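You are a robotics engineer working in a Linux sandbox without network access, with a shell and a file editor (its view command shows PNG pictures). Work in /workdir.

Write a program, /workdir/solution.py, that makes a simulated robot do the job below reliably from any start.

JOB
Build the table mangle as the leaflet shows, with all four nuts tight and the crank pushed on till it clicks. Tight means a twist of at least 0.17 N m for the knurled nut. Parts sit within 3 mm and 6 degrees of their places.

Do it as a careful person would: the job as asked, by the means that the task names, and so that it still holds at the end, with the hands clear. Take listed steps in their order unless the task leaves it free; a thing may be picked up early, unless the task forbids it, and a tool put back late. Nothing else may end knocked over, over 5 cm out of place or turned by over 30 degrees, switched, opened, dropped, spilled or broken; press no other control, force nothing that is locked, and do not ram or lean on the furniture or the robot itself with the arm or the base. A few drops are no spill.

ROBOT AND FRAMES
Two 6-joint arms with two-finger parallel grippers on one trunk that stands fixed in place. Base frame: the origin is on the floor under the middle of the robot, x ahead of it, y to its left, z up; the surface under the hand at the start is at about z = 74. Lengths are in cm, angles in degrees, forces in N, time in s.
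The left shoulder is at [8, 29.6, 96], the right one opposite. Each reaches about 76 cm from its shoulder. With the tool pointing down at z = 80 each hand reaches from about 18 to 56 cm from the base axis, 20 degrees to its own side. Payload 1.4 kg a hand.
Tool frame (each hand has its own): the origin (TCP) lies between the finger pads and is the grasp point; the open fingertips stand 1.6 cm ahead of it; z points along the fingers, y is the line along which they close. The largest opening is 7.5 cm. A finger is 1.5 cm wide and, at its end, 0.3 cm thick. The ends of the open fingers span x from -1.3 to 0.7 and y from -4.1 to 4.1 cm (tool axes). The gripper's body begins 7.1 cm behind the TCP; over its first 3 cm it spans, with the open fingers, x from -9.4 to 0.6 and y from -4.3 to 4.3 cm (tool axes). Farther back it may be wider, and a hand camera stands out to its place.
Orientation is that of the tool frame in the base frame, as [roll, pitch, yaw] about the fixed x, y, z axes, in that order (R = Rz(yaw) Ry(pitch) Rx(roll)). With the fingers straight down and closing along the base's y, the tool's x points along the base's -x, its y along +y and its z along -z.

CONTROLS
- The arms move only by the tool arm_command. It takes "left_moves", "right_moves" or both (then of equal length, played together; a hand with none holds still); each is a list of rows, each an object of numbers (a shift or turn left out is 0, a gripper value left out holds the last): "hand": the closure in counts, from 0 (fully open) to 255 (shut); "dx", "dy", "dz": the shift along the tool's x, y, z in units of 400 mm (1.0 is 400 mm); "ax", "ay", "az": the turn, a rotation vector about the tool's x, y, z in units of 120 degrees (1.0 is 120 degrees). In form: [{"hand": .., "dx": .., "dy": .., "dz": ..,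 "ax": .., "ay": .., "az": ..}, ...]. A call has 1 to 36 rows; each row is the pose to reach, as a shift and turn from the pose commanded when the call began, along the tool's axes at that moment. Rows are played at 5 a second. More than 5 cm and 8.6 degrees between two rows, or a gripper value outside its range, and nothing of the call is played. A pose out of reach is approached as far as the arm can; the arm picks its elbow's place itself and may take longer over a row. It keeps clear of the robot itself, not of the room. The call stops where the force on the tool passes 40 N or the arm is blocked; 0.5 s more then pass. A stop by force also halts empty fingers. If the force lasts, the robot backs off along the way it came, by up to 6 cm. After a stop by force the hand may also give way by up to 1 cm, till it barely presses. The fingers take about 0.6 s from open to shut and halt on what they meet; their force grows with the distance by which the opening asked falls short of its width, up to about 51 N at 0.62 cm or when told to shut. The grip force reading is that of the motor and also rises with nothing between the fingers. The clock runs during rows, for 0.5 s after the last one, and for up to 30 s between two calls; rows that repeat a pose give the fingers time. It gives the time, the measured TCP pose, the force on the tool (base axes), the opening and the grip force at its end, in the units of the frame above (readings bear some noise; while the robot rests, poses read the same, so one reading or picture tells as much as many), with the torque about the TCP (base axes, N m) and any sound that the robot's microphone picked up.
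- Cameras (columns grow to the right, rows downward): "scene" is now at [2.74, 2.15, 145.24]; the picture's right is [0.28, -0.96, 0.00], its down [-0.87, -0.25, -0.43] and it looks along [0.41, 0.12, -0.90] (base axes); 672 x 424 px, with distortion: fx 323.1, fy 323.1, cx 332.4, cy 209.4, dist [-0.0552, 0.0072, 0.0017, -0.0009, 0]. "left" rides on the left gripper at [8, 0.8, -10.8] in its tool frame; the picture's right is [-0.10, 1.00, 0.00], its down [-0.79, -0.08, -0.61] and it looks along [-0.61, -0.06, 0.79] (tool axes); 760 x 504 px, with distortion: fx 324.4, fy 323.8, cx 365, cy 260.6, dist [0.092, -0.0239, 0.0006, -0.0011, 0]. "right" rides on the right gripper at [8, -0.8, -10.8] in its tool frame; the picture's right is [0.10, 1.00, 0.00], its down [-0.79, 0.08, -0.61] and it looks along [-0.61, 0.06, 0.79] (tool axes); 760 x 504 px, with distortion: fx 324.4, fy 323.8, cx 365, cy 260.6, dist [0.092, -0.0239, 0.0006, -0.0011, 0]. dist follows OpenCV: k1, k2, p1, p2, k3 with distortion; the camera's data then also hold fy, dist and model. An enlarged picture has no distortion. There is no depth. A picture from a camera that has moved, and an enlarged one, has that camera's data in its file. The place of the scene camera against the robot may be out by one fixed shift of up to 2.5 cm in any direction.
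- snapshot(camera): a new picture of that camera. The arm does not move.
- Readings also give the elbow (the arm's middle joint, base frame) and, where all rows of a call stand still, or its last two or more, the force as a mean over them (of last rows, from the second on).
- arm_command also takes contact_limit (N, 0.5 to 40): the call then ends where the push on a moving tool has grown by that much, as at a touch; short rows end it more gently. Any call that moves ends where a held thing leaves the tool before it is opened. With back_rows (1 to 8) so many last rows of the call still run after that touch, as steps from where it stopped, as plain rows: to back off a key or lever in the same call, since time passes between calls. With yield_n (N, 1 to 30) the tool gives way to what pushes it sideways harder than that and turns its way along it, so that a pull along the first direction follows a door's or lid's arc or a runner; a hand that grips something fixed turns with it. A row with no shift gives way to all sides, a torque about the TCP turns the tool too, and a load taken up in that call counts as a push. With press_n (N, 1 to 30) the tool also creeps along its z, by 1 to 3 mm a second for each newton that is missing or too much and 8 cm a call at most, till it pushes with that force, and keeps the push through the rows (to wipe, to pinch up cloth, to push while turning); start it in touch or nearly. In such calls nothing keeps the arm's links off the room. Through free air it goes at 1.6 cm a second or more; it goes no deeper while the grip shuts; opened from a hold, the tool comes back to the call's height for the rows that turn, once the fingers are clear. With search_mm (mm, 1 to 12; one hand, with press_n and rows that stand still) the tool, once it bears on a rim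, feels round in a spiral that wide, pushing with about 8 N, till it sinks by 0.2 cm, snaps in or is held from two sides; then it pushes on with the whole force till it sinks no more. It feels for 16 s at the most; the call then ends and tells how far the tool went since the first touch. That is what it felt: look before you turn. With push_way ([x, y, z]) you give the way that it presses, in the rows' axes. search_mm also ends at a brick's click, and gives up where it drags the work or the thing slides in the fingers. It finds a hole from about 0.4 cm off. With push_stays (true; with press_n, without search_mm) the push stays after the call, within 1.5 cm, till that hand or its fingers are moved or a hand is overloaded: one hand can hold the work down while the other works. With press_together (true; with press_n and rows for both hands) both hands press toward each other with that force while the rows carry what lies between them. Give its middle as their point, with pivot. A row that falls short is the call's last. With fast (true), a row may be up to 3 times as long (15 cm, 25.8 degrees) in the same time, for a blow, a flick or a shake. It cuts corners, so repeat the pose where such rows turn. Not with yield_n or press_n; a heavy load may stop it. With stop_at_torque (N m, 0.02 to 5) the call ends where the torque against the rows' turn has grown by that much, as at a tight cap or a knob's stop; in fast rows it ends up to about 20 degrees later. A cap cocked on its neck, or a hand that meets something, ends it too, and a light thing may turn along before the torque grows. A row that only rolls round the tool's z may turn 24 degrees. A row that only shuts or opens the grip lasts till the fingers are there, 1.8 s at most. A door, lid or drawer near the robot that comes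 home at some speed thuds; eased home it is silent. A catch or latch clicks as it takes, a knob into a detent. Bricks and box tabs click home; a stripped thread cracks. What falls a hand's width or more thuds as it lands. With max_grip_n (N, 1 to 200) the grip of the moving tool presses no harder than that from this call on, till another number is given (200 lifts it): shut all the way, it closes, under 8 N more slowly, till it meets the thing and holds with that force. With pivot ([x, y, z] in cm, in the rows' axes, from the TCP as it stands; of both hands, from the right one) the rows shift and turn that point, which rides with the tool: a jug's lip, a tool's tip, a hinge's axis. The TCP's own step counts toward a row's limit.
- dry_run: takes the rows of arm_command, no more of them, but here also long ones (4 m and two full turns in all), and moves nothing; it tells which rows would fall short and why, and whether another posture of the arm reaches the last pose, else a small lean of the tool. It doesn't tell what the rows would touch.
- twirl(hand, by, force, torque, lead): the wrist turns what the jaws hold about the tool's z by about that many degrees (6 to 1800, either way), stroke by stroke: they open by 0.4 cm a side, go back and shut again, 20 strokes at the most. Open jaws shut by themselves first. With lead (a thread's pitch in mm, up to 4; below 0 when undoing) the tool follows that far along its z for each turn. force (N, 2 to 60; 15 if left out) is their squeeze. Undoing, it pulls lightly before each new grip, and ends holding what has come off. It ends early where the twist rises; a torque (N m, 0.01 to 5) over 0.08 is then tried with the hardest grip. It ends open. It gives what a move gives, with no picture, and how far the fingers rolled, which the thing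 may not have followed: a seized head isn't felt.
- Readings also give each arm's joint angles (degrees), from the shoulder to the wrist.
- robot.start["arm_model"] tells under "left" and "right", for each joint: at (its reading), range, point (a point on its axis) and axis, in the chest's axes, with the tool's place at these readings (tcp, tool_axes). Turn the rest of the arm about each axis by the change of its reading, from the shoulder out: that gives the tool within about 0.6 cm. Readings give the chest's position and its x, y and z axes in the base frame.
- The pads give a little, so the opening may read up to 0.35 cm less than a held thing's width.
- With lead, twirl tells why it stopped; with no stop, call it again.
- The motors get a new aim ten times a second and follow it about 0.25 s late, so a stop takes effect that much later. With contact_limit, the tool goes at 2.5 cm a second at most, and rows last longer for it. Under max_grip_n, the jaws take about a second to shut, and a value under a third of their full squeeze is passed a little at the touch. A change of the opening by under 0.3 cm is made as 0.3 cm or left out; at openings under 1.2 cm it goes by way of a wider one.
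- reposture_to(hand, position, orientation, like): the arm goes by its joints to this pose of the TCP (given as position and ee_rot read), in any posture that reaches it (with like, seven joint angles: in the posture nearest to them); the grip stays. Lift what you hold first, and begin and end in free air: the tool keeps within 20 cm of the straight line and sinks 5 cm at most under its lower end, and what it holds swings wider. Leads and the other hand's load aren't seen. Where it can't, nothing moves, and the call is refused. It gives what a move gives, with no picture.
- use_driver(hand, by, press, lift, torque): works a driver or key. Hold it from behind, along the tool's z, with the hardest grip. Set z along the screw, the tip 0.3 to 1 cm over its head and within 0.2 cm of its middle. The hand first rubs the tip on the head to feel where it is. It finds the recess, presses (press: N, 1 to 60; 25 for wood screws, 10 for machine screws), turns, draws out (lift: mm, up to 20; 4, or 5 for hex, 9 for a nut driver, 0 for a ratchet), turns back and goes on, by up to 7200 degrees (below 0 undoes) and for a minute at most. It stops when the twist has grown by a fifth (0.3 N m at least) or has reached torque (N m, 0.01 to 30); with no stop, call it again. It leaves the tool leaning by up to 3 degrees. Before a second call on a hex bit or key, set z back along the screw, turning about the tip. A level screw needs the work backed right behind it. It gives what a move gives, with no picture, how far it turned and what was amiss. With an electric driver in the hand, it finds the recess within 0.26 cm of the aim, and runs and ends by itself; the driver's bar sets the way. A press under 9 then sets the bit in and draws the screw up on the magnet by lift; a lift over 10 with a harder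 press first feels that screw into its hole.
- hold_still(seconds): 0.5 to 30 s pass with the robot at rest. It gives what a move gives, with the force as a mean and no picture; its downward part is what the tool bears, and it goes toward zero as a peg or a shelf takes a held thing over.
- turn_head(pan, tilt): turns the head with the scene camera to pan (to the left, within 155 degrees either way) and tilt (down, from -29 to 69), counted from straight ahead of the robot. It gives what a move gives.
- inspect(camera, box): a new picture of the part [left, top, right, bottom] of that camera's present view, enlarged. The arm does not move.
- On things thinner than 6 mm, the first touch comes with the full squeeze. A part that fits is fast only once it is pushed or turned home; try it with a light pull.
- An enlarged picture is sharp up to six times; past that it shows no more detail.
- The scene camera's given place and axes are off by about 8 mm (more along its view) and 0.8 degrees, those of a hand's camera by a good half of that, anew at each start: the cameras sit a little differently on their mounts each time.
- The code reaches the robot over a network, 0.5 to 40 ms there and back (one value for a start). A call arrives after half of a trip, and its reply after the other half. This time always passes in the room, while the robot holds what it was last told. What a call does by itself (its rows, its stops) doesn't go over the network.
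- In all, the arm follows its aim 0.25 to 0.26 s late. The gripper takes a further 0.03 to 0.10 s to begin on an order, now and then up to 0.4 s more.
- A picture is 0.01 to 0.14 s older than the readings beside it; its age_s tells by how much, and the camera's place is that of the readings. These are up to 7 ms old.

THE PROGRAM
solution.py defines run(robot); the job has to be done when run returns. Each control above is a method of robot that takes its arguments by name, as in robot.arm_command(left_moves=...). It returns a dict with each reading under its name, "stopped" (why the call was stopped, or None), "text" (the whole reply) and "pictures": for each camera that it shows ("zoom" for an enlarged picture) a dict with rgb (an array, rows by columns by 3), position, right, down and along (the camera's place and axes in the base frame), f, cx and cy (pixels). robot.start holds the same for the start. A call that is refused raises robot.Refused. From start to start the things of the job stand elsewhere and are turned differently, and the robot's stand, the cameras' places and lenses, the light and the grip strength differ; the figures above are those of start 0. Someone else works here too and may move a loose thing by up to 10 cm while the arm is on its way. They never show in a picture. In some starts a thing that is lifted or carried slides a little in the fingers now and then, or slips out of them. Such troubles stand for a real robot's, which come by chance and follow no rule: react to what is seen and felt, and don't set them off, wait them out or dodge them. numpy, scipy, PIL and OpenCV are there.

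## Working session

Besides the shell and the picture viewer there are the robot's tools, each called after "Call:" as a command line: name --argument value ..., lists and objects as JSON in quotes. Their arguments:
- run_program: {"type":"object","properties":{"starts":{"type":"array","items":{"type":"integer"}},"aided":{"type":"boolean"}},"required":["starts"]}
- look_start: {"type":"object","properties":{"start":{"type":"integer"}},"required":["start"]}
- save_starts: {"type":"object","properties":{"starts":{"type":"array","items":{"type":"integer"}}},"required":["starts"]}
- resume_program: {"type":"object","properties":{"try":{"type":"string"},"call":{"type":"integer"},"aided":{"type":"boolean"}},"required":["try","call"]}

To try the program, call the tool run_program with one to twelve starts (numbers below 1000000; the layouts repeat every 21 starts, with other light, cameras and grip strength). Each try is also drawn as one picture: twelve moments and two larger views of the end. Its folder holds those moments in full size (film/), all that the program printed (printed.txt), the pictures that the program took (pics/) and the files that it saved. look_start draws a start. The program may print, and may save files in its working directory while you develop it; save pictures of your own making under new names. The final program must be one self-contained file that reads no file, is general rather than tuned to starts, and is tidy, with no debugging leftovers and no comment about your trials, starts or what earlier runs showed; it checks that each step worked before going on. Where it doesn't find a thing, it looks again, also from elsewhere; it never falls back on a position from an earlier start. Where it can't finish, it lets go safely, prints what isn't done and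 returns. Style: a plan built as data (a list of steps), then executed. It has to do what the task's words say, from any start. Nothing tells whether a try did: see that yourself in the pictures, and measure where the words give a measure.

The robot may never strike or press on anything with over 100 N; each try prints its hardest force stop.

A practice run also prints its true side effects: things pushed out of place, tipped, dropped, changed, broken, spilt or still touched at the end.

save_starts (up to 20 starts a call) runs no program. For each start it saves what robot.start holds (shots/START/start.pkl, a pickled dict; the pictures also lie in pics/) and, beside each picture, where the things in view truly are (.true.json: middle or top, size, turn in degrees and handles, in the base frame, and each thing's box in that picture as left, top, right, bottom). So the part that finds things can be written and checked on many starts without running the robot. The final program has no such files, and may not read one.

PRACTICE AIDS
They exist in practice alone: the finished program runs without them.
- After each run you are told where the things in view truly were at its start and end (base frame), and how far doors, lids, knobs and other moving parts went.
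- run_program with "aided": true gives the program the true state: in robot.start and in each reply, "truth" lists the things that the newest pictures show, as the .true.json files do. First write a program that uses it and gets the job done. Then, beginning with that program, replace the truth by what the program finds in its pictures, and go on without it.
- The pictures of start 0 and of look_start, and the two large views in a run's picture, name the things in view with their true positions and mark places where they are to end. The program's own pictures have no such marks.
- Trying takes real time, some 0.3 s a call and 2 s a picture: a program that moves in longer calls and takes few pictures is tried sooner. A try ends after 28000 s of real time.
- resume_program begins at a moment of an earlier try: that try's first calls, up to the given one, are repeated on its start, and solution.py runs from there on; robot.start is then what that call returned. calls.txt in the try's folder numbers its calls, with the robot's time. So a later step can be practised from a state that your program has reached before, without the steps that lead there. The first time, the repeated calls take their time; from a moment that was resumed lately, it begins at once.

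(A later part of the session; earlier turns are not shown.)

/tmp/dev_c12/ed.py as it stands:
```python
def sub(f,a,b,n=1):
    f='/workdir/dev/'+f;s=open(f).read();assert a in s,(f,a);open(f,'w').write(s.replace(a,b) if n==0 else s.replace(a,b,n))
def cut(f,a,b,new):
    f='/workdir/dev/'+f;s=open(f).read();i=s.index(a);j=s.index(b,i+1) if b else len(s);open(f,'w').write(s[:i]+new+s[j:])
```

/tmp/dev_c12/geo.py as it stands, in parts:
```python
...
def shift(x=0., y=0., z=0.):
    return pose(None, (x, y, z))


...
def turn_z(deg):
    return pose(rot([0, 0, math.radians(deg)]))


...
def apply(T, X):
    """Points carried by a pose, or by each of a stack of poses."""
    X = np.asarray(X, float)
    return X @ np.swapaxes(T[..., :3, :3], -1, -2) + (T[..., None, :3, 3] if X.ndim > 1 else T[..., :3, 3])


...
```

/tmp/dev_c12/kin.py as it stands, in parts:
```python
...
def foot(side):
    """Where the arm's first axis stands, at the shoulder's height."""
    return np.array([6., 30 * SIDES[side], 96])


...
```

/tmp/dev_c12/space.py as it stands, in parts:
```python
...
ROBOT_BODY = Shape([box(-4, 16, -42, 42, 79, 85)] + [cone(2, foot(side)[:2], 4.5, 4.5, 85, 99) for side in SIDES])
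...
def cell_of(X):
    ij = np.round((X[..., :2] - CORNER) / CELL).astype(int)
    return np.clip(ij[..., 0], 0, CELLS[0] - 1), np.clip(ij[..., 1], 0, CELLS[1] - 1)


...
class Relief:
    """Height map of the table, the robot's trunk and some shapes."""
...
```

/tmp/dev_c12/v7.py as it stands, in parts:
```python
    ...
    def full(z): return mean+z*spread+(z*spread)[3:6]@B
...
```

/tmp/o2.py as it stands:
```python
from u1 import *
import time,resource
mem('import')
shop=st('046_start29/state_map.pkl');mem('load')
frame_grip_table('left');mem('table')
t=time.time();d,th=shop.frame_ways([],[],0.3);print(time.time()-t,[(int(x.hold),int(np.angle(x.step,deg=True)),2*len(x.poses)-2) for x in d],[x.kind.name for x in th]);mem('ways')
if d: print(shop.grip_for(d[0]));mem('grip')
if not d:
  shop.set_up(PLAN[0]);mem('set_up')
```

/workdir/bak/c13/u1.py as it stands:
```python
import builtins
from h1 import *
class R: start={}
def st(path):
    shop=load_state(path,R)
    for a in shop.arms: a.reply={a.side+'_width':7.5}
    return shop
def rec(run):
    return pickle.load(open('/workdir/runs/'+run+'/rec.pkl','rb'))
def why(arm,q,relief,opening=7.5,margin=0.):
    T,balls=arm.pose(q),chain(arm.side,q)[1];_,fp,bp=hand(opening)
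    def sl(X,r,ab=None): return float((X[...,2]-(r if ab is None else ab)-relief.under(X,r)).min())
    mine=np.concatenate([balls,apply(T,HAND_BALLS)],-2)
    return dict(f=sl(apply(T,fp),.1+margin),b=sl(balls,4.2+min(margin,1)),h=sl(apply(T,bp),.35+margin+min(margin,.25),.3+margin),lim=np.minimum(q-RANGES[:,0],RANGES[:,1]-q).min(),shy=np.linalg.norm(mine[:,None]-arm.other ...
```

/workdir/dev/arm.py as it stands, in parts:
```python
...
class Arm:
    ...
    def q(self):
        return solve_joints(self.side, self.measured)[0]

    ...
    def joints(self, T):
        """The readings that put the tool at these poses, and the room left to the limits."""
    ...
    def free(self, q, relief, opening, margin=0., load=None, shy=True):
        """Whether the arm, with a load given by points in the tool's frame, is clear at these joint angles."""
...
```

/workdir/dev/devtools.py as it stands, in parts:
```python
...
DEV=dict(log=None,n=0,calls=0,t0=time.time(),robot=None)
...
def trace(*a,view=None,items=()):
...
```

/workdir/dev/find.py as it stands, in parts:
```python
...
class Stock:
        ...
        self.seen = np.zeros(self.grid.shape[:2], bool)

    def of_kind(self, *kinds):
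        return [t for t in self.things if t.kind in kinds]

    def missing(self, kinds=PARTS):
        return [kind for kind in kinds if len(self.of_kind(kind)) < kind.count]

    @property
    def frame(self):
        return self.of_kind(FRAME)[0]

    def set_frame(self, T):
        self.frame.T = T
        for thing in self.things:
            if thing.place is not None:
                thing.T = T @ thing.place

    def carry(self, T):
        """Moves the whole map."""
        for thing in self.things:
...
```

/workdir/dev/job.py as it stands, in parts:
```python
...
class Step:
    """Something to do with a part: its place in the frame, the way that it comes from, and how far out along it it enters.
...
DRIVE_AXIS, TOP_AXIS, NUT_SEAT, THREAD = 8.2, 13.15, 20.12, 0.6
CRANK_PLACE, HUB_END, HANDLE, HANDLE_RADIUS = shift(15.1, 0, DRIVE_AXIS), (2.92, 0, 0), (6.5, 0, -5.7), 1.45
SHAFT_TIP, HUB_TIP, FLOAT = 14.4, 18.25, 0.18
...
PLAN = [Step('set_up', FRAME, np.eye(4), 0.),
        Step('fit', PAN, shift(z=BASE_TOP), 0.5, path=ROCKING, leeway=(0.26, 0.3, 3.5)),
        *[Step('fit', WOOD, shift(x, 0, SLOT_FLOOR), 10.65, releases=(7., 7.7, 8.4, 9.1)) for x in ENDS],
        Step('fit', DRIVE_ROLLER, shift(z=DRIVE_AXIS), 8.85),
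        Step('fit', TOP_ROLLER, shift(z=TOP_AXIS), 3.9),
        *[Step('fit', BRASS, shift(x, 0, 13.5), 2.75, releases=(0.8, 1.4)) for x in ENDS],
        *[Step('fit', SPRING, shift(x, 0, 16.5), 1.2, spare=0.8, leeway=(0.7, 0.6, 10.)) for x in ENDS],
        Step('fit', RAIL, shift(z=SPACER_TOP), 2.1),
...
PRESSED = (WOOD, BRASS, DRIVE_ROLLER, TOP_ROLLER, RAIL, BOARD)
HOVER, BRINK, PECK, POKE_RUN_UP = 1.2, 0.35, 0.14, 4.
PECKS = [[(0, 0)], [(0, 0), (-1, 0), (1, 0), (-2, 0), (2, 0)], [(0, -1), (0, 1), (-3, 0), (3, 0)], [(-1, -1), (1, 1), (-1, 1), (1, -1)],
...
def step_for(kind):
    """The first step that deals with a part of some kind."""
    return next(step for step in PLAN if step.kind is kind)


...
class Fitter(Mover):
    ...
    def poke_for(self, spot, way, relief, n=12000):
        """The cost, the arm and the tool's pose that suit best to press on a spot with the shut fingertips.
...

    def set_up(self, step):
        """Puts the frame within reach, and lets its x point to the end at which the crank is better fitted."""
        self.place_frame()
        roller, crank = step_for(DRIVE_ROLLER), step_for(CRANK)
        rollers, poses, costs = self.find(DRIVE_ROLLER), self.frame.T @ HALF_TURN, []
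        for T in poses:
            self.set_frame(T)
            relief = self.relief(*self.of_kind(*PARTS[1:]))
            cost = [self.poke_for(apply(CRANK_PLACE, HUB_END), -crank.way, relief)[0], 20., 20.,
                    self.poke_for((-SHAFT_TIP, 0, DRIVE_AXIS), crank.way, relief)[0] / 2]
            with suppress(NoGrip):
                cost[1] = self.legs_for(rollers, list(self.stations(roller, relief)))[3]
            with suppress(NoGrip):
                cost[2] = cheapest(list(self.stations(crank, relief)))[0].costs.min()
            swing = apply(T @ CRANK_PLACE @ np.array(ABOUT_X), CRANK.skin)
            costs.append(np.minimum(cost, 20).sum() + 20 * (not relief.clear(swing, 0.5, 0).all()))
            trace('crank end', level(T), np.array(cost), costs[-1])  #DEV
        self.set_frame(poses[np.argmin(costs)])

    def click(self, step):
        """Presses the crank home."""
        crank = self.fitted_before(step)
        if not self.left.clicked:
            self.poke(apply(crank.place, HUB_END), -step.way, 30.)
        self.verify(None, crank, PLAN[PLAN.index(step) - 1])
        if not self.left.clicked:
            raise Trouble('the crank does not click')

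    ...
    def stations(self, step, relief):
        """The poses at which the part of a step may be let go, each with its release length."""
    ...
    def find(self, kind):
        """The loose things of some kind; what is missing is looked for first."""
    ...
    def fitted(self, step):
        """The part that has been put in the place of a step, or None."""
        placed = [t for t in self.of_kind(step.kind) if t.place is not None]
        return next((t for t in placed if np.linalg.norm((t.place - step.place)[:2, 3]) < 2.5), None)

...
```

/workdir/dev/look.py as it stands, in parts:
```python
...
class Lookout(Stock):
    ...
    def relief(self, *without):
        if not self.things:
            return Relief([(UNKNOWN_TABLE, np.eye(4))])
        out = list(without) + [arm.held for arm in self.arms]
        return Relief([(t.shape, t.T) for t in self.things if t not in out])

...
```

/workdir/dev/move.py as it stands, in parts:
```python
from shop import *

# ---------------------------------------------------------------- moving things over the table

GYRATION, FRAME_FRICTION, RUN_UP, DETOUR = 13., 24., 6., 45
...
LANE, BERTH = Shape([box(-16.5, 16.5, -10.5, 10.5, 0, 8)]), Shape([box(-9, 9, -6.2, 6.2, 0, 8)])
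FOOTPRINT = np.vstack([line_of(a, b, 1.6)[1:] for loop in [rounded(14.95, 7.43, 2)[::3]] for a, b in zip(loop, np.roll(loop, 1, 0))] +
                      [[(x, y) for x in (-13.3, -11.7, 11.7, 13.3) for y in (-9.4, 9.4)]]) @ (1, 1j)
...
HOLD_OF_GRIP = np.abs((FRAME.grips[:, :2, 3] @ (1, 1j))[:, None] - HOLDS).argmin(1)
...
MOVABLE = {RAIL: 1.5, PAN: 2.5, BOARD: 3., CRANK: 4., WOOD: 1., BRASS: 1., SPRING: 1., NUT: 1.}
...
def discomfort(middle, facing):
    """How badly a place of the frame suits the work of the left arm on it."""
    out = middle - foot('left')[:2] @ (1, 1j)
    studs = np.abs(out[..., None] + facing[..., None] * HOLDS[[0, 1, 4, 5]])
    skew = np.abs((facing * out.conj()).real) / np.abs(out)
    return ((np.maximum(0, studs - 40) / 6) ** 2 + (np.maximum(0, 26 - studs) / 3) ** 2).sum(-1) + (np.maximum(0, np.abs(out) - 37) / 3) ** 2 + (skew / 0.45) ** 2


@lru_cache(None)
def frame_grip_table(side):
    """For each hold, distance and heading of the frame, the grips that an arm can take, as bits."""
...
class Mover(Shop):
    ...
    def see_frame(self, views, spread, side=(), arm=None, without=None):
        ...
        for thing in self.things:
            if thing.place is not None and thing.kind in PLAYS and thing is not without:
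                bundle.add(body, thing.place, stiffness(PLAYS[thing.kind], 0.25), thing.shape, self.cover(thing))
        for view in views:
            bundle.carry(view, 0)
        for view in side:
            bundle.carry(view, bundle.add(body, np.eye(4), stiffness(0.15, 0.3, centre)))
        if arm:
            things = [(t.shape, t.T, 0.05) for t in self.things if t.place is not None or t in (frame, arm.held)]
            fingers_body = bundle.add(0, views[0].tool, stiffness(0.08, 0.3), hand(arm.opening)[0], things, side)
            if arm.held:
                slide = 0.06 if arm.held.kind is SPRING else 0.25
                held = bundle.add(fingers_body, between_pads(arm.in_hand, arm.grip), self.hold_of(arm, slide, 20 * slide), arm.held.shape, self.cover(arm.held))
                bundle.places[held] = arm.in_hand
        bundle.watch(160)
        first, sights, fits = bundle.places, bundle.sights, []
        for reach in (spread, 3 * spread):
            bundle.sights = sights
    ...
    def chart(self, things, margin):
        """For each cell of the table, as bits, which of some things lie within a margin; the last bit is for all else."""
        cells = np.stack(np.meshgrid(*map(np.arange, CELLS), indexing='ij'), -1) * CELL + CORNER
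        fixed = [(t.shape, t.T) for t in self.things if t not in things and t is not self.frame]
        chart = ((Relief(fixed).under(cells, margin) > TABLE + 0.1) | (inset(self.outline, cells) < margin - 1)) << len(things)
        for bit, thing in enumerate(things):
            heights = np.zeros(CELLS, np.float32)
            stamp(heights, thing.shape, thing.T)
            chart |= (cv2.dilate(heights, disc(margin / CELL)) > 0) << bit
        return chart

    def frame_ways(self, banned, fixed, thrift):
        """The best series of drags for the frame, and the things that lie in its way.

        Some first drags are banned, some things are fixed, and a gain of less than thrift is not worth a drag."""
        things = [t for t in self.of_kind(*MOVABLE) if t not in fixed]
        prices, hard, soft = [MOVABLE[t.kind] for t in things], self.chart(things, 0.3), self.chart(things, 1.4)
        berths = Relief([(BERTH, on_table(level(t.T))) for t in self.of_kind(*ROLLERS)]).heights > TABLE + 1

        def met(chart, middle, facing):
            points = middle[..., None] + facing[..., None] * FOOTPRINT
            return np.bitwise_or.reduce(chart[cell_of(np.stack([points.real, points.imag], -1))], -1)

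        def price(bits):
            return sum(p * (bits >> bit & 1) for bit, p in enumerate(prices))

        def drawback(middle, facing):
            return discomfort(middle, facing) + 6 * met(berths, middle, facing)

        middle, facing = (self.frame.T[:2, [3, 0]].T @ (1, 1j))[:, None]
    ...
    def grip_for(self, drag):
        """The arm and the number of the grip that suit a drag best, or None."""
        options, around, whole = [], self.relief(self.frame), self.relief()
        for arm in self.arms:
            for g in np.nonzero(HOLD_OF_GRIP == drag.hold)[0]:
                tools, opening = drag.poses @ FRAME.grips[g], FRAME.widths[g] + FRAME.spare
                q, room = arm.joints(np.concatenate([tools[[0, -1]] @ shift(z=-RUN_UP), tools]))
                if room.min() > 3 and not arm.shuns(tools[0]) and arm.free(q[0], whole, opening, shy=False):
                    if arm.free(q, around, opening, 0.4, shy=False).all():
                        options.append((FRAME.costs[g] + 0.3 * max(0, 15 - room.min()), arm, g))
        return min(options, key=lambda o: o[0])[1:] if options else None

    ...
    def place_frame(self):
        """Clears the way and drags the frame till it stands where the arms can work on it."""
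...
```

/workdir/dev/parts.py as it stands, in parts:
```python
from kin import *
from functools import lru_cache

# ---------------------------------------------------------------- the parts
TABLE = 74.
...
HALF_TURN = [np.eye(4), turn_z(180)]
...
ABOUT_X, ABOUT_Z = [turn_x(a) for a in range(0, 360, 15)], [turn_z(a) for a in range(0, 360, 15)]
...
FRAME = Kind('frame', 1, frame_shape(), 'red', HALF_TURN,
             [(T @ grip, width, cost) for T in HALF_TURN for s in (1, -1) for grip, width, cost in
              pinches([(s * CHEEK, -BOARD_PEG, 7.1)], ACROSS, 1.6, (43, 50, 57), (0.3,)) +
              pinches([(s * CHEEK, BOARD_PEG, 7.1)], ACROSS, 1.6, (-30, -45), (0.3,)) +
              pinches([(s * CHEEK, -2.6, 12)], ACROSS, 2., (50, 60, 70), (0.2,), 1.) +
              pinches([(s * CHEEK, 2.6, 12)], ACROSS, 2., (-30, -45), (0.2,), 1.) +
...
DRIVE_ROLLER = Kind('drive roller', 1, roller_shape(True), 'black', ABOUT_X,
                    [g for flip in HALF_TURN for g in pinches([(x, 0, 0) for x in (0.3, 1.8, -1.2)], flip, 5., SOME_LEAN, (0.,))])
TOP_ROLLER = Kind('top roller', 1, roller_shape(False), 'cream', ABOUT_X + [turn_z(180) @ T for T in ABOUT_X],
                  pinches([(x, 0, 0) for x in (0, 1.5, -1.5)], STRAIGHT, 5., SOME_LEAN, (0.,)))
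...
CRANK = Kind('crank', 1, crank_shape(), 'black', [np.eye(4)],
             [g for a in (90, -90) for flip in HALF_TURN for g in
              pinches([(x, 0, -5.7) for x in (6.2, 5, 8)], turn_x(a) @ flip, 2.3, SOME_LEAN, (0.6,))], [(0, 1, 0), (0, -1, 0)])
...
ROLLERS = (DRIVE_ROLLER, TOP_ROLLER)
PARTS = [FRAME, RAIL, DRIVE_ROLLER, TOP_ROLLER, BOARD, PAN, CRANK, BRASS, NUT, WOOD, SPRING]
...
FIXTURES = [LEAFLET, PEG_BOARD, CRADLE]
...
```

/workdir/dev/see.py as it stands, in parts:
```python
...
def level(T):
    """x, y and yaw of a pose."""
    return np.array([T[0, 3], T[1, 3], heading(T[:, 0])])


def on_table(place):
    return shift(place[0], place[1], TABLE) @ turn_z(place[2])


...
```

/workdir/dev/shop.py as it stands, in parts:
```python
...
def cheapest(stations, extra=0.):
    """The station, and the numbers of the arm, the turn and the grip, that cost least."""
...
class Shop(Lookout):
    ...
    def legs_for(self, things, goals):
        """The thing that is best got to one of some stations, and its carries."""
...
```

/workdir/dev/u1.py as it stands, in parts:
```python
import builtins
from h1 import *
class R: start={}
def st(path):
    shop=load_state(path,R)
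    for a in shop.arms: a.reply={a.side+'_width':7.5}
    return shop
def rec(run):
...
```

```bash
cd /workdir/runs; grep -H 'crank end' 04[46]_*/log.txt | sed 's/log.txt:c[0-9]* crank end//'; cd ..; W=170 ./L 046_start35 110 330 ' (sided|room|rest|side|missing|small|frame|drag|refine|confirm|held|ERR) ' | head -50; W=170 ./L 046_start21 110 290 ' (sided|room|rest|side|missing|small|frame|drag|refine|confirm|held|ERR) ' | head -30
```

```text
044_start22/ [42.21 18.08 84.32] [1.47 0.00 2.95 0.23] 4.66
044_start22/ [42.21 18.08 -95.68] [0.41 0.00 0.34 0.63] 1.37
044_start23/ [42.19 38.70 86.21] [2.40 20.00 20.00 0.16] 42.56
044_start23/ [42.19 38.70 -93.79] [0.30 20.00 0.34 1.24] 21.88
044_start26/ [42.63 18.84 78.75] [1.69 11.70 5.29 0.32] 19.00
044_start26/ [42.63 18.84 -101.25] [0.63 11.70 0.34 0.74] 13.42
044_start27/ [42.88 27.67 84.53] [2.11 14.24 20.00 0.16] 36.51
044_start27/ [42.88 27.67 -95.47] [0.40 14.24 0.34 0.99] 15.96
044_start28/ [42.47 15.72 -116.68] [1.35 0.00 0.34 1.01] 2.70
044_start28/ [42.47 15.72 63.32] [2.27 0.00 20.00 0.61] 22.88
044_start31/ [39.34 13.85 -110.88] [0.87 0.00 0.34 0.78] 1.99
044_start31/ [39.34 13.85 69.12] [1.78 0.00 7.17 0.55] 9.50
044_start38/ [36.73 52.21 130.59] [1.92 11.65 5.96 0.95] 20.48
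044_start38/ [36.73 52.21 -49.41] [2.17 11.65 20.00 0.83] 34.65
044_start40/ [43.95 28.22 87.27] [2.10 0.30 20.00 0.18] 22.58
044_start40/ [43.95 28.22 -92.73] [0.35 0.30 0.34 0.99] 1.98
046_start21/ [37.05 17.94 -133.17] [3.05 0.00 0.34 1.38] 24.78
046_start21/ [37.05 17.94 46.83] [2.94 0.00 20.00 1.24] 24.19
046_start24/ [41.81 31.34 -83.80] [0.40 0.38 0.36 0.82] 1.96
046_start24/ [41.81 31.34 96.20] [1.83 0.38 6.55 0.20] 8.96
046_start25/ [42.27 21.15 65.31] [2.42 0.00 20.00 0.63] 23.05
046_start25/ [42.27 21.15 -114.69] [1.23 0.00 0.34 1.05] 2.62
046_start34/ [38.03 15.71 58.87] [2.54 0.00 20.00 0.88] 23.42
046_start34/ [38.03 15.71 -121.13] [1.55 0.00 0.34 0.98] 2.87
046_start35/ [38.89 15.54 -170.15] [inf 52.31 20.00 3.07] 83.07
046_start35/ [38.89 15.54 9.85] [6.25 0.38 20.00 1.62] 28.25
046_start36/ [42.19 25.47 -122.06] [1.60 0.00 0.34 1.43] 3.37
046_start36/ [42.19 25.47 57.94] [3.17 0.00 20.00 0.51] 23.69
046_start39/ [38.24 13.37 71.29] [1.49 3.37 20.00 0.42] 25.29
046_start39/ [38.24 13.37 -108.71] [0.87 2.06 0.34 0.66] 3.92
c115 seat 2.20 7.72 17.83
c120 gripped wood 2.88 58.90 [.04 -.04 .01 .15 .11 -.05]
c129 ways 9.96 2
c129 way [(1, 180, 22), (1, -120, 4)] ['top rail', 'brass']
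c129 legs brass 1 1.31 left leans -15.00 -15.00 [38.76 8.07 76.09] [40 55.00 73.95]
c139 gripped brass 2.92 59.30 [.09 0 .02 .06 -.04 -.04]
c144 ways 9.96 2
c144 way [(1, 180, 22), (1, -120, 4)] ['top rail', 'brass']
c144 legs brass 1 1.32 left leans -15.00 -15.00 [42.70 7.37 76.09] [42.00 55.00 73.95]
c153 gripped brass 2.92 59.10 [-.11 .05 -.13 .06 -.12 -.01]
c161 ways 8.96 2
c161 way [(1, 180, 22), (1, -120, 4)] ['top rail']
c161 legs top rail 1 1.28 left leans -.08 0 [27.26 22.29 75.89] [37.00 57.00 74.00]
c171 gripped top rail 1.58 58.90 [.16 -.03 .07 -.32 -.22 -.11]
c178 ways 7.46 2
c178 way [(1, 180, 22), (1, -120, 4)] []
c196 REPLY arm_command {} t: 463.5 | stops so far: 1 | stopped in row 4 (left hand): the arm was blocked; the commanded pose is now the measured one
c204 dragged [17.54 .24 -2.49] TRUE [.06 -.40 -.20] -.47 tilt 0
c204 ways 7.29 2
c204 way [(1, 180, 18), (2, -90, 4)] []
c219 REPLY arm_command {} t: 503.2 | stops so far: 2 | stopped in row 21 (left hand): the arm was blocked; the commanded pose is now the measured one
c227 dragged [14.12 .28 -1.61] TRUE [.05 -.42 -.20] .35 tilt 0
c227 ways 7.39 2
c227 way [(2, 150, 10), (1, -135, 14)] []
c260 dragged [2.11 -1.92 -.78] TRUE [.02 .22 -.20] .49 tilt 0
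c260 ways 7.19 2
c260 way [(3, -165, 8), (1, -135, 8)] []
c288 dragged [2.30 1.43 .80] TRUE [.02 -.24 -.20] -.16 tilt 0
c288 ways 6.77 1
c288 way [(0, -135, 10)] []
c318 dragged [1.97 -.16 -1.80] TRUE [.01 .26 -.20] .15 tilt 0
c318 ways 5.28 0
c318 way [] []
c318 crank end [38.89 15.54 -170.15] [inf 52.31 20 3.07] 83.07
c318 crank end [38.89 15.54 9.85] [6.25 .38 20 1.62] 28.25
c319 STATE 0 t=704 real=1181
c319 STEP 1 fit drip pan
c319 legs drip pan 1 3.48 left leans 19.98 20 [33.53 66.20 75.00] [38.89 15.54 75.40]
c326 TROUBLE the drip pan has been moved
c119 gripped top rail 1.58 51.20 [.01 -.01 -.03 -.13 -.04 .05]
c127 ways 3.58 3
c127 way [(1, -165, 4), (3, -149, 12), (7, 165, 10)] []
c149 dragged [2.14 1.23 1.78] TRUE [.17 0 -.20] .27 tilt 0
c149 ways 3.16 2
c149 way [(1, -149, 10), (7, 165, 14)] []
c177 dragged [2.19 3.31 7.43] TRUE [.19 -.11 -.20] -.86 tilt 0
c177 ways 2.53 2
c177 way [(3, -135, 6), (5, 180, 8)] []
c177 ways 2.54 2
c177 way [(1, -135, 8), (7, 165, 6)] []
c202 dragged [1.23 1.37 1.22] TRUE [.26 .33 -.20] .23 tilt 0
c202 ways 1.97 1
c202 way [(7, 180, 6)] []
c226 dragged [.95 2.38 -.72] TRUE [.23 -.02 -.20] -.05 tilt 0
c226 ways 1.24 1
c226 way [(1, -120, 4)] []
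c249 dragged [.93 1.06 1.09] TRUE [.09 .08 -.20] .02 tilt 0
c249 ways 1.30 1
c249 way [(2, -165, 2)] []
c270 dragged [.92 .27 1.77] TRUE [-.05 .16 -.20] .17 tilt 0
c270 ways -.44 0
c270 way [] []
c270 crank end [37.05 17.94 -133.17] [3.05 0 .34 1.38] 24.78
c270 crank end [37.05 17.94 46.83] [2.94 0 20 1.24] 24.19
c271 STATE 0 t=640 real=1144
c271 STEP 1 fit drip pan
c271 legs drip pan 1 .68 left leans -.03 0 [40.19 64.54 74.99] [37.05 17.94 75.40]
c279 gripped drip pan 5.46 51.30 [.14 .04 -.07 -.23 .06 -.07]
c288 align drip pan 7.77 .27 [-.21 -.16 7.81 -.16 .22 .42] 
```

```bash
cd /workdir/dev; cat > /tmp/e.py <<'E'
from ed import *
sub('move.py','''            points = middle[..., None] + facing[..., None] * FOOTPRINT
            return np.bitwise_or.reduce(chart[cell_of(np.stack([points.real, points.imag], -1))], -1)
''','''            points = (middle + facing * point for point in FOOTPRINT)
            return reduce(np.bitwise_or, (chart[cell_of(np.stack([p.real, p.imag], -1))] for p in points))
''')
sub('move.py','from shop import *\n','from shop import *\nfrom functools import lru_cache, reduce\n')
for f in ('parts.py','arm.py'): sub(f,'from functools import lru_cache\n','from functools import lru_cache, reduce\n')
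E
export PYTHONPATH=.:$PYTHONPATH; python3 /tmp/e.py; grep -n "functools" geo.py kin.py parts.py space.py arm.py see.py find.py look.py shop.py move.py job.py; python3 /tmp/o2.py; cat > u5.py <<'E'
from u1 import *
def draw(shop,drags=(),k=4):
    img=np.full((150*k,110*k,3),255,np.uint8)
    P=lambda X:np.round(np.c_[(X[:,0]+10)*k,(100-X[:,1])*k]).astype(np.int32)
    cv2.polylines(img,[P(shop.outline)],True,(0,0,0))
    for so in ROBOT_BODY.solids: cv2.fillConvexPoly(img,cv2.convexHull(P(so.corners)),(150,150,150))
    for t in sorted(shop.things,key=lambda t:t.kind not in FIXTURES):
        for so in t.shape.solids: cv2.fillConvexPoly(img,cv2.convexHull(P(apply(t.T,so.corners))),(0,0,200) if t.kind is FRAME else (60,120,160) if t.kind in FIXTURES else (0,130,0))
    for d in drags:
        p=apply(d.poses[-1],np.c_[FOOTPRINT.real,FOOTPRINT.imag,0*FOOTPRINT.real]);cv2.polylines(img,[cv2.convexHull(P(p))],True,(255,0,0))
    return img
if __name__=='__main__':
    import move
    out=[]
    for p in ('046_start35/state_map.pkl','046_start35/state_0.pkl','046_start35/state_5.pkl'):
        shop=st(p);d,th=shop.frame_ways([],[],0.3);print([(int(x.hold),int(np.angle(x.step,deg=True)),2*len(x.poses)-2) for x in d],[x.kind.name for x in th],level(d[-1].poses[-1]) if d else None)
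        out.append(draw(shop,d))
    cv2.imwrite('../pics/m.png',np.hstack(out))
E
rm -f ../pics/m.png; V=1 python3 u5.py
```

```text
parts.py:2:from functools import lru_cache, reduce
arm.py:2:from functools import lru_cache, reduce
move.py:2:from functools import lru_cache, reduce
import 143 MB peak; now 143
load 143 MB peak; now 144
table 144 MB peak; now 144
5.904499053955078 [(6, -90, 4)] ['knurled nut']
ways 206 MB peak; now 149
(<arm.Arm object at 0x7fc25a304440>, np.int64(28))
grip 206 MB peak; now 149
ways 10.96 2
[(1, 180, 22), (1, -120, 4)] ['top rail', 'brass bearing', 'wooden bearing'] [  36.94   16.34 -166.19]
ways 6.03 0
[] [] None
ways 6.06 0
[] [] None
```

View /workdir/pics/m.png

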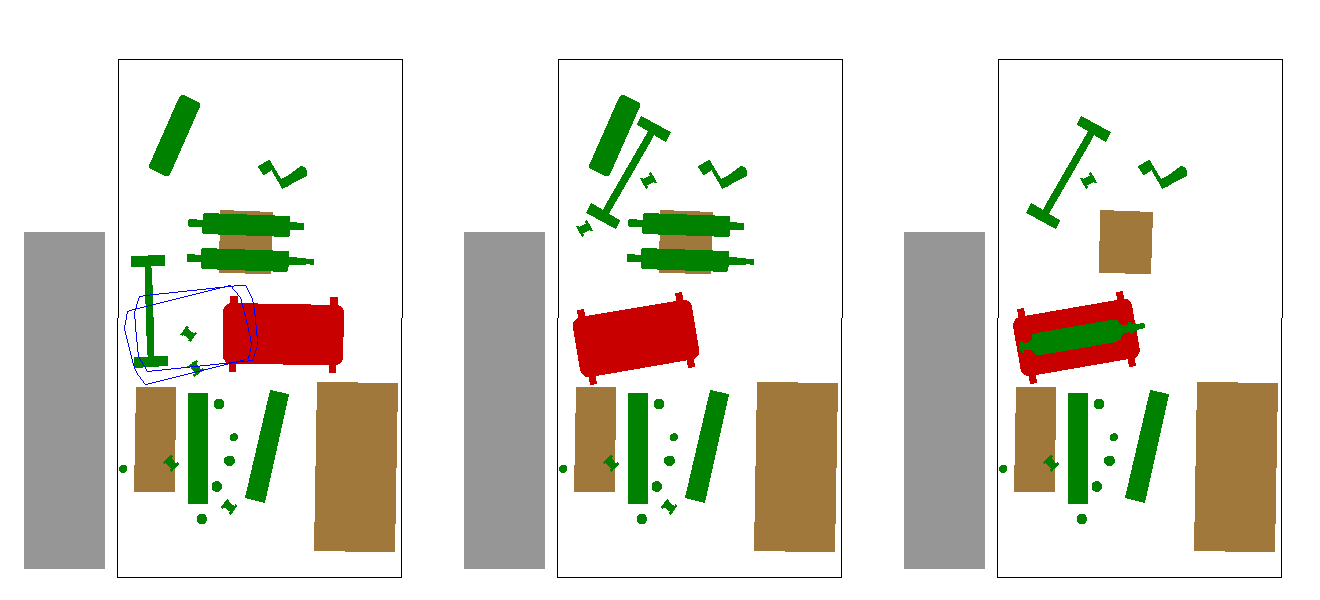

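```bash
cd /workdir/dev; cat > /tmp/o5.py <<'E'
from u1 import *
import sys
shop=st('046_start35/state_20.pkl');step=PLAN[21]
shop.things=[t for t in shop.things if t.place is not None or t.kind is FRAME]
rad=float(sys.argv[1])
print('radial',rad,'   ',' '.join('%8d'%a for a in range(-180,180,20)))
for d in (30,34,38,42):
    row=[]
    for a in range(-180,180,20):
        m=foot('left')[:2]+d*np.array([np.cos(np.radians(rad)),np.sin(np.radians(rad))])
        shop.set_frame(on_table([*m,rad+a]));relief=shop.relief()
        try: c=cheapest(list(shop.stations(step,relief)))[0].costs.min()
        except NoGrip: c=99
        p=min(99,shop.poke_for(apply(CRANK_PLACE,HUB_END),-step.way,relief,4000)[0])
        row.append('%4.0f/%-3.0f'%(c,p))
    print('d',d,'        ',' '.join(row),flush=True)
E
export PYTHONPATH=.:$PYTHONPATH; (timeout 500 python3 /tmp/o5.py -22 > /tmp/a0 2>&1 & timeout 500 python3 /tmp/o5.py 15 > /tmp/a1 2>&1; wait); cat /tmp/a0 /tmp/a1; sed -n '/def poke_for/,/def poke(/p' job.py
```

```text
radial -22.0         -180     -160     -140     -120     -100      -80      -60      -40      -20        0       20       40       60       80      100      120      140      160
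d 30            99/99    99/99    99/99     5/99     0/2      0/1      0/0      0/1      2/1     99/4     99/7     99/4     99/3     99/2      8/2      1/1      0/1      1/5  
d 34             9/99    99/99    99/99     0/3      0/2      0/1      0/0      0/1      5/2     99/4     99/99    99/4     99/4     99/3      6/2      0/1      0/1      0/3  
d 38             2/4      5/4      1/3      0/3      0/2      0/1      0/0      0/1      7/3     99/5     99/99    99/8     99/4     99/2      5/2      0/1      0/1      0/2  
d 42             1/2      0/3      0/3      0/2      0/2      0/0      0/0      1/1     10/4     99/99    99/99    99/99    99/4     99/3      4/2      0/1      0/0      0/0  
radial 15.0         -180     -160     -140     -120     -100      -80      -60      -40      -20        0       20       40       60       80      100      120      140      160
d 30            99/99     5/99     0/2      0/1      1/0      3/1      5/3     99/4     99/7     99/99    99/8     99/4     99/3     99/3      9/2      2/1      0/1      4/99 
d 34             9/99     0/3      0/2      0/1      1/0      3/1     99/3     99/4     99/99    99/99    99/99    99/5     99/4     99/3      7/2      0/1      0/1      0/99 
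d 38             3/4      0/2      0/1      0/0      2/0      5/1     99/3     99/7     99/99    99/99    99/99    99/8     99/3     99/2      5/2      0/1      0/1      0/2  
d 42             1/3      0/1      0/0      0/0      3/0      8/2     99/3     99/99    99/99    99/99    99/99    99/99    99/4     99/2      3/1      0/1      0/0      0/1  
    def poke_for(self, spot, way, relief, n=12000):
        """The cost, the arm and the tool's pose that suit best to press on a spot with the shut fingertips.

        The spot, the way of the push and the pose are given in the frame's coordinates."""
        F, options = self.frame.T, []
        pointing = unit(way + 0.7 * self.rng.normal(size=(n, 3)))
        poses = fingertip_poses(np.array(spot), pointing[pointing @ way > 0], self.rng)
        for arm in self.arms:
            T = poses[arm.joints(F @ poses)[1] > 6][:500]
            q, room = arm.joints(np.array([F @ shift(*-way * length) @ T for length in np.linspace(0.8, POKE_RUN_UP, 3)]))
            ok = (room.min(0) > 4) & arm.free(q, relief, 0, 0.3, shy=False).all(0)
            give = np.abs(arm.strain(F @ T[ok], F[:3, :3] @ way * 25)).max(-1, initial=0)
            cost = give / 5 + 0.2 * np.maximum(0, 6 + give - room[:, ok].min(0)) + 2 * (1 - T[ok, :3, 2] @ way)
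            options += [(c, arm, U) for c, U in zip(cost, T[ok])]
        return min(options, key=lambda o: o[0], default=(np.inf, None, None))

    def poke(self, spot, way, most, depth=2.):
```

```bash
cd /workdir/dev; cat > /tmp/e.py <<'E'
from ed import *
sub('move.py','''@lru_cache(None)
def frame_grip_table''','''def suits_crank(middle, facing):
    """Whether the crank's end of the frame points where the left arm can work on it."""
    angle = np.angle(facing / (middle - foot('left')[:2] @ (1, 1j)), deg=True)
    return (np.abs(angle + 100) < 20) | (np.abs(angle - 130) < 25)


@lru_cache(None)
def frame_grip_table''')
sub('move.py','''for t in self.things if t not in things and t is not self.frame]''','''for t in self.things if t not in things + self.assembly]''')
sub('move.py','''self.of_kind(*MOVABLE) if t not in fixed]''','''self.of_kind(*MOVABLE) if t not in fixed + self.assembly]''')
sub('move.py','''        berths = Relief([(BERTH, on_table(level(t.T))) for t in self.of_kind(*ROLLERS)]).heights > TABLE + 1
''','''        rollers = [t for t in self.of_kind(*ROLLERS) if t.place is None]
        berths = Relief([(BERTH, on_table(level(t.T))) for t in rollers]).heights > TABLE + 1
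''')
sub('move.py','''            return discomfort(middle, facing) + 6 * met(berths, middle, facing)
''','''            return discomfort(middle, facing) + (6 * met(berths, middle, facing) if rollers else 20 * ~suits_crank(middle, facing))
''')
sub('move.py','''        options, around, whole = [], self.relief(self.frame), self.relief()
''','''        options, around, loaded, whole = [], self.relief(*self.assembly), self.relief(self.frame), self.relief()
''')
sub('move.py','''                    if arm.free(q, around, opening, 0.4, shy=False).all():
''','''                    if arm.free(q, around, opening, 0.4, shy=False).all() and arm.free(q[2], loaded, opening, shy=False):
''')
sub('find.py','''    def set_frame(self, T):''','''    @property
    def assembly(self):
        return [self.frame] + [t for t in self.things if t.place is not None]

    def set_frame(self, T):''')
sub('move.py','''            things = [(t.shape, t.T, 0.05) for t in self.things if t.place is not None or t in (frame, arm.held)]
''','''            things = [(t.shape, t.T, 0.05) for t in self.things if t in self.assembly or t is arm.held]
''')
cut('job.py','    def set_up(self, step):','    def click(self, step):','''    def crank_cost(self):
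        """How hard it will be to fit the crank, press it home and let it hang, as the frame stands."""
        step, relief = step_for(CRANK), self.relief(*[t for t in self.of_kind(*PARTS) if t not in self.assembly])
        costs = [UNFIT, self.poke_for(apply(CRANK_PLACE, HUB_END), -step.way, relief)[0],
                 min(10, self.poke_for((-SHAFT_TIP, 0, DRIVE_AXIS), step.way, relief)[0] / 2)]
        with suppress(NoGrip):
            costs[0] = cheapest(list(self.stations(step, relief)))[0].costs.min()
        clear = self.relief(*self.of_kind(*PARTS)).clear(apply(self.frame.T @ CRANK_PLACE @ np.array(ABOUT_X), CRANK.skin), 0.5, 0)
        trace('crank end', level(self.frame.T), np.array(costs), clear.mean())  #DEV
        return min(UNFIT, sum(costs) + 3 * (not clear.all()) + UNFIT * (not clear[0]))

    def set_up(self, step):
        """Puts the frame within reach, and lets its x point to the end at which the crank is better fitted."""
        self.place_frame()
        rollers, poses, costs = self.find(DRIVE_ROLLER), self.frame.T @ HALF_TURN, []
        for T in poses:
            self.set_frame(T)
            cost = UNFIT
            with suppress(NoGrip):
                cost = self.legs_for(rollers, list(self.stations(step_for(DRIVE_ROLLER), self.relief(*self.of_kind(*PARTS[1:])))))[3]
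            costs.append(min(cost, UNFIT) + self.crank_cost())
            trace('roller end', cost, costs[-1])  #DEV
        self.set_frame(poses[np.argmin(costs)])

    def turn(self, step):
        """Moves the frame again if the crank is out of reach; with the rollers off their cradle there is more room."""
        if self.crank_cost() >= UNFIT:
            self.place_frame()

''')
sub('job.py','''        Step('fit', TOP_ROLLER, shift(z=TOP_AXIS), 3.9),
''','''        Step('fit', TOP_ROLLER, shift(z=TOP_AXIS), 3.9),
        Step('turn', FRAME, np.eye(4), 0.),
''')
sub('job.py','HOVER, BRINK, PECK, POKE_RUN_UP = 1.2, 0.35, 0.14, 4.','HOVER, BRINK, PECK, POKE_RUN_UP, UNFIT = 1.2, 0.35, 0.14, 4., 30.')
E
export PYTHONPATH=.:$PYTHONPATH; python3 /tmp/e.py; cat > /tmp/o6.py <<'E'
from u5 import *
out=[]
for p,flip in (('046_start35/state_5.pkl',0),('046_start35/state_5.pkl',1),('046_start21/state_5.pkl',0)):
    shop=st(p)
    if flip: shop.set_frame(shop.frame.T@turn_z(180))
    print(shop.crank_cost())
    d,th=shop.frame_ways([],[],0.3);print([(int(x.hold),int(np.angle(x.step,deg=True)),2*len(x.poses)-2) for x in d],[x.kind.name for x in th],level(d[-1].poses[-1]) if d else None)
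    out.append(draw(shop,d))
    for x in d:
        shop.set_frame(x.poses[0]);print(shop.grip_for(x))
    if d: shop.set_frame(d[-1].poses[-1]);print(shop.crank_cost())
cv2.imwrite('../pics/m.png',np.hstack(out))
E
rm -f ../pics/m.png; V=1 python3 /tmp/o6.py
```

```text
crank end [38.96 15.76  9.96] [30.    7.04  1.75] 1.0
30.0
ways 3.59 4
[(7, 105, 22), (1, -105, 8), (5, 59, 8), (3, 165, 12)] [] [ 32.49  25.45 -93.64]
None
None
None
None
crank end [ 32.49  25.45 -93.64] [0.34 0.79 0.87] 1.0
1.9940556797274465
crank end [  38.96   15.76 -170.04] [30. inf 10.] 0.21
30.0
ways 3.74 4
[(2, 105, 22), (4, -105, 8), (0, 59, 8), (4, 180, 8)] [] [33.87 24.73 94.94]
None
None
None
None
crank end [33.87 24.73 94.94] [5.28 1.65 0.19] 1.0
7.118698420135769
crank end [36.85 18.1  47.01] [30.    2.97  1.21] 1.0
30.0
ways 4.14 3
[(0, 150, 6), (6, -30, 6), (0, 180, 6)] ['knurled nut'] [34.62 19.19 85.27]
None
None
None
crank end [34.62 19.19 85.27] [2.83 1.57 0.39] 1.0
4.791713824910142
```

```bash
cd /workdir/dev; cat > /tmp/o7.py <<'E'
from u5 import *
shop=st('046_start35/state_5.pkl')
d,th=shop.frame_ways([],[],0.3)
for drag in d:
    shop.set_frame(drag.poses[0]);print('drag',drag.hold)
    around, loaded, whole =  shop.relief(*shop.assembly), shop.relief(shop.frame), shop.relief()
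    for arm in shop.arms:
        for g in np.nonzero(HOLD_OF_GRIP == drag.hold)[0]:
            tools, opening = drag.poses @ FRAME.grips[g], FRAME.widths[g] + FRAME.spare
            q, room = arm.joints(np.concatenate([tools[[0, -1]] @ shift(z=-RUN_UP), tools]))
            if room.min()>0: print(arm.side,g,'room %.1f'%room.min(),arm.free(q[0], whole, opening, shy=False),arm.free(q, around, opening, 0.4, shy=False).all(),arm.free(q[2], loaded, opening, shy=False),{k:round(v,1) for k,v in why(arm,q[2],loaded,opening).items()})
E
python3 /tmp/o7.py 2>&1 | tail -30 || true; export PYTHONPATH=.:$PYTHONPATH; python3 /tmp/o7.py
```

```text
Traceback (most recent call last):
  File "/tmp/o7.py", line 1, in <module>
    from u5 import *
ModuleNotFoundError: No module named 'u5'
drag 7
right 14 room 20.4 True False True {'f': 5.7, 'b': 17.2, 'h': 7.3, 'lim': np.float64(56.0), 'shy': np.float64(11.1)}
right 15 room 24.9 True False True {'f': 5.7, 'b': 16.1, 'h': 5.6, 'lim': np.float64(50.3), 'shy': np.float64(13.3)}
right 16 room 28.5 True False True {'f': 5.8, 'b': 14.7, 'h': 3.8, 'lim': np.float64(44.7), 'shy': np.float64(14.6)}
drag 1
left 5 room 21.8 True True False {'f': -4.1, 'b': 21.3, 'h': 7.3, 'lim': np.float64(32.2), 'shy': np.float64(49.1)}
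left 6 room 12.0 True True False {'f': -4.3, 'b': 18.8, 'h': 8.7, 'lim': np.float64(26.6), 'shy': np.float64(47.2)}
left 50 room 24.6 True True False {'f': -4.1, 'b': 19.1, 'h': 9.6, 'lim': np.float64(28.6), 'shy': np.float64(47.3)}
left 51 room 27.7 True True False {'f': -3.9, 'b': 15.0, 'h': 9.8, 'lim': np.float64(34.7), 'shy': np.float64(45.1)}
right 5 room 24.4 True True False {'f': -4.1, 'b': 18.3, 'h': 7.3, 'lim': np.float64(69.6), 'shy': np.float64(2.3)}
right 6 room 29.9 True True False {'f': -4.3, 'b': 19.1, 'h': 8.7, 'lim': np.float64(73.0), 'shy': np.float64(3.0)}
right 7 room 33.8 True True False {'f': -4.0, 'b': 16.5, 'h': 6.0, 'lim': np.float64(55.7), 'shy': np.float64(4.3)}
drag 5
left 19 room 7.3 True False False {'f': -4.1, 'b': 8.5, 'h': 0.4, 'lim': np.float64(16.2), 'shy': np.float64(51.3)}
left 25 room 8.5 True True False {'f': -1.6, 'b': 8.2, 'h': 4.9, 'lim': np.float64(23.2), 'shy': np.float64(56.7)}
left 40 room 14.0 True True False {'f': -3.4, 'b': 8.0, 'h': 0.6, 'lim': np.float64(14.0), 'shy': np.float64(55.6)}
left 41 room 12.4 True False False {'f': -3.3, 'b': 5.6, 'h': 0.2, 'lim': np.float64(12.4), 'shy': np.float64(57.8)}
drag 3
left 0 room 15.7 True False True {'f': 5.7, 'b': 9.2, 'h': 7.4, 'lim': np.float64(47.1), 'shy': np.float64(43.3)}
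left 1 room 11.9 False False True {'f': 5.7, 'b': 9.1, 'h': 5.7, 'lim': np.float64(39.8), 'shy': np.float64(41.8)}
left 2 room 8.5 False False True {'f': 5.8, 'b': 8.9, 'h': 4.0, 'lim': np.float64(32.4), 'shy': np.float64(40.6)}
left 45 room 2.3 True False True {'f': 5.8, 'b': 14.8, 'h': 7.0, 'lim': np.float64(12.0), 'shy': np.float64(40.8)}
left 46 room 8.5 True False True {'f': 3.3, 'b': 11.2, 'h': 4.0, 'lim': np.float64(16.0), 'shy': np.float64(39.9)}
right 0 room 25.1 True False True {'f': 5.7, 'b': 17.4, 'h': 7.4, 'lim': np.float64(65.0), 'shy': np.float64(2.5)}
right 1 room 25.6 False False True {'f': 5.7, 'b': 16.2, 'h': 5.7, 'lim': np.float64(60.8), 'shy': np.float64(3.1)}
right 2 room 25.7 False False True {'f': 5.8, 'b': 14.9, 'h': 4.0, 'lim': np.float64(56.9), 'shy': np.float64(4.9)}
```

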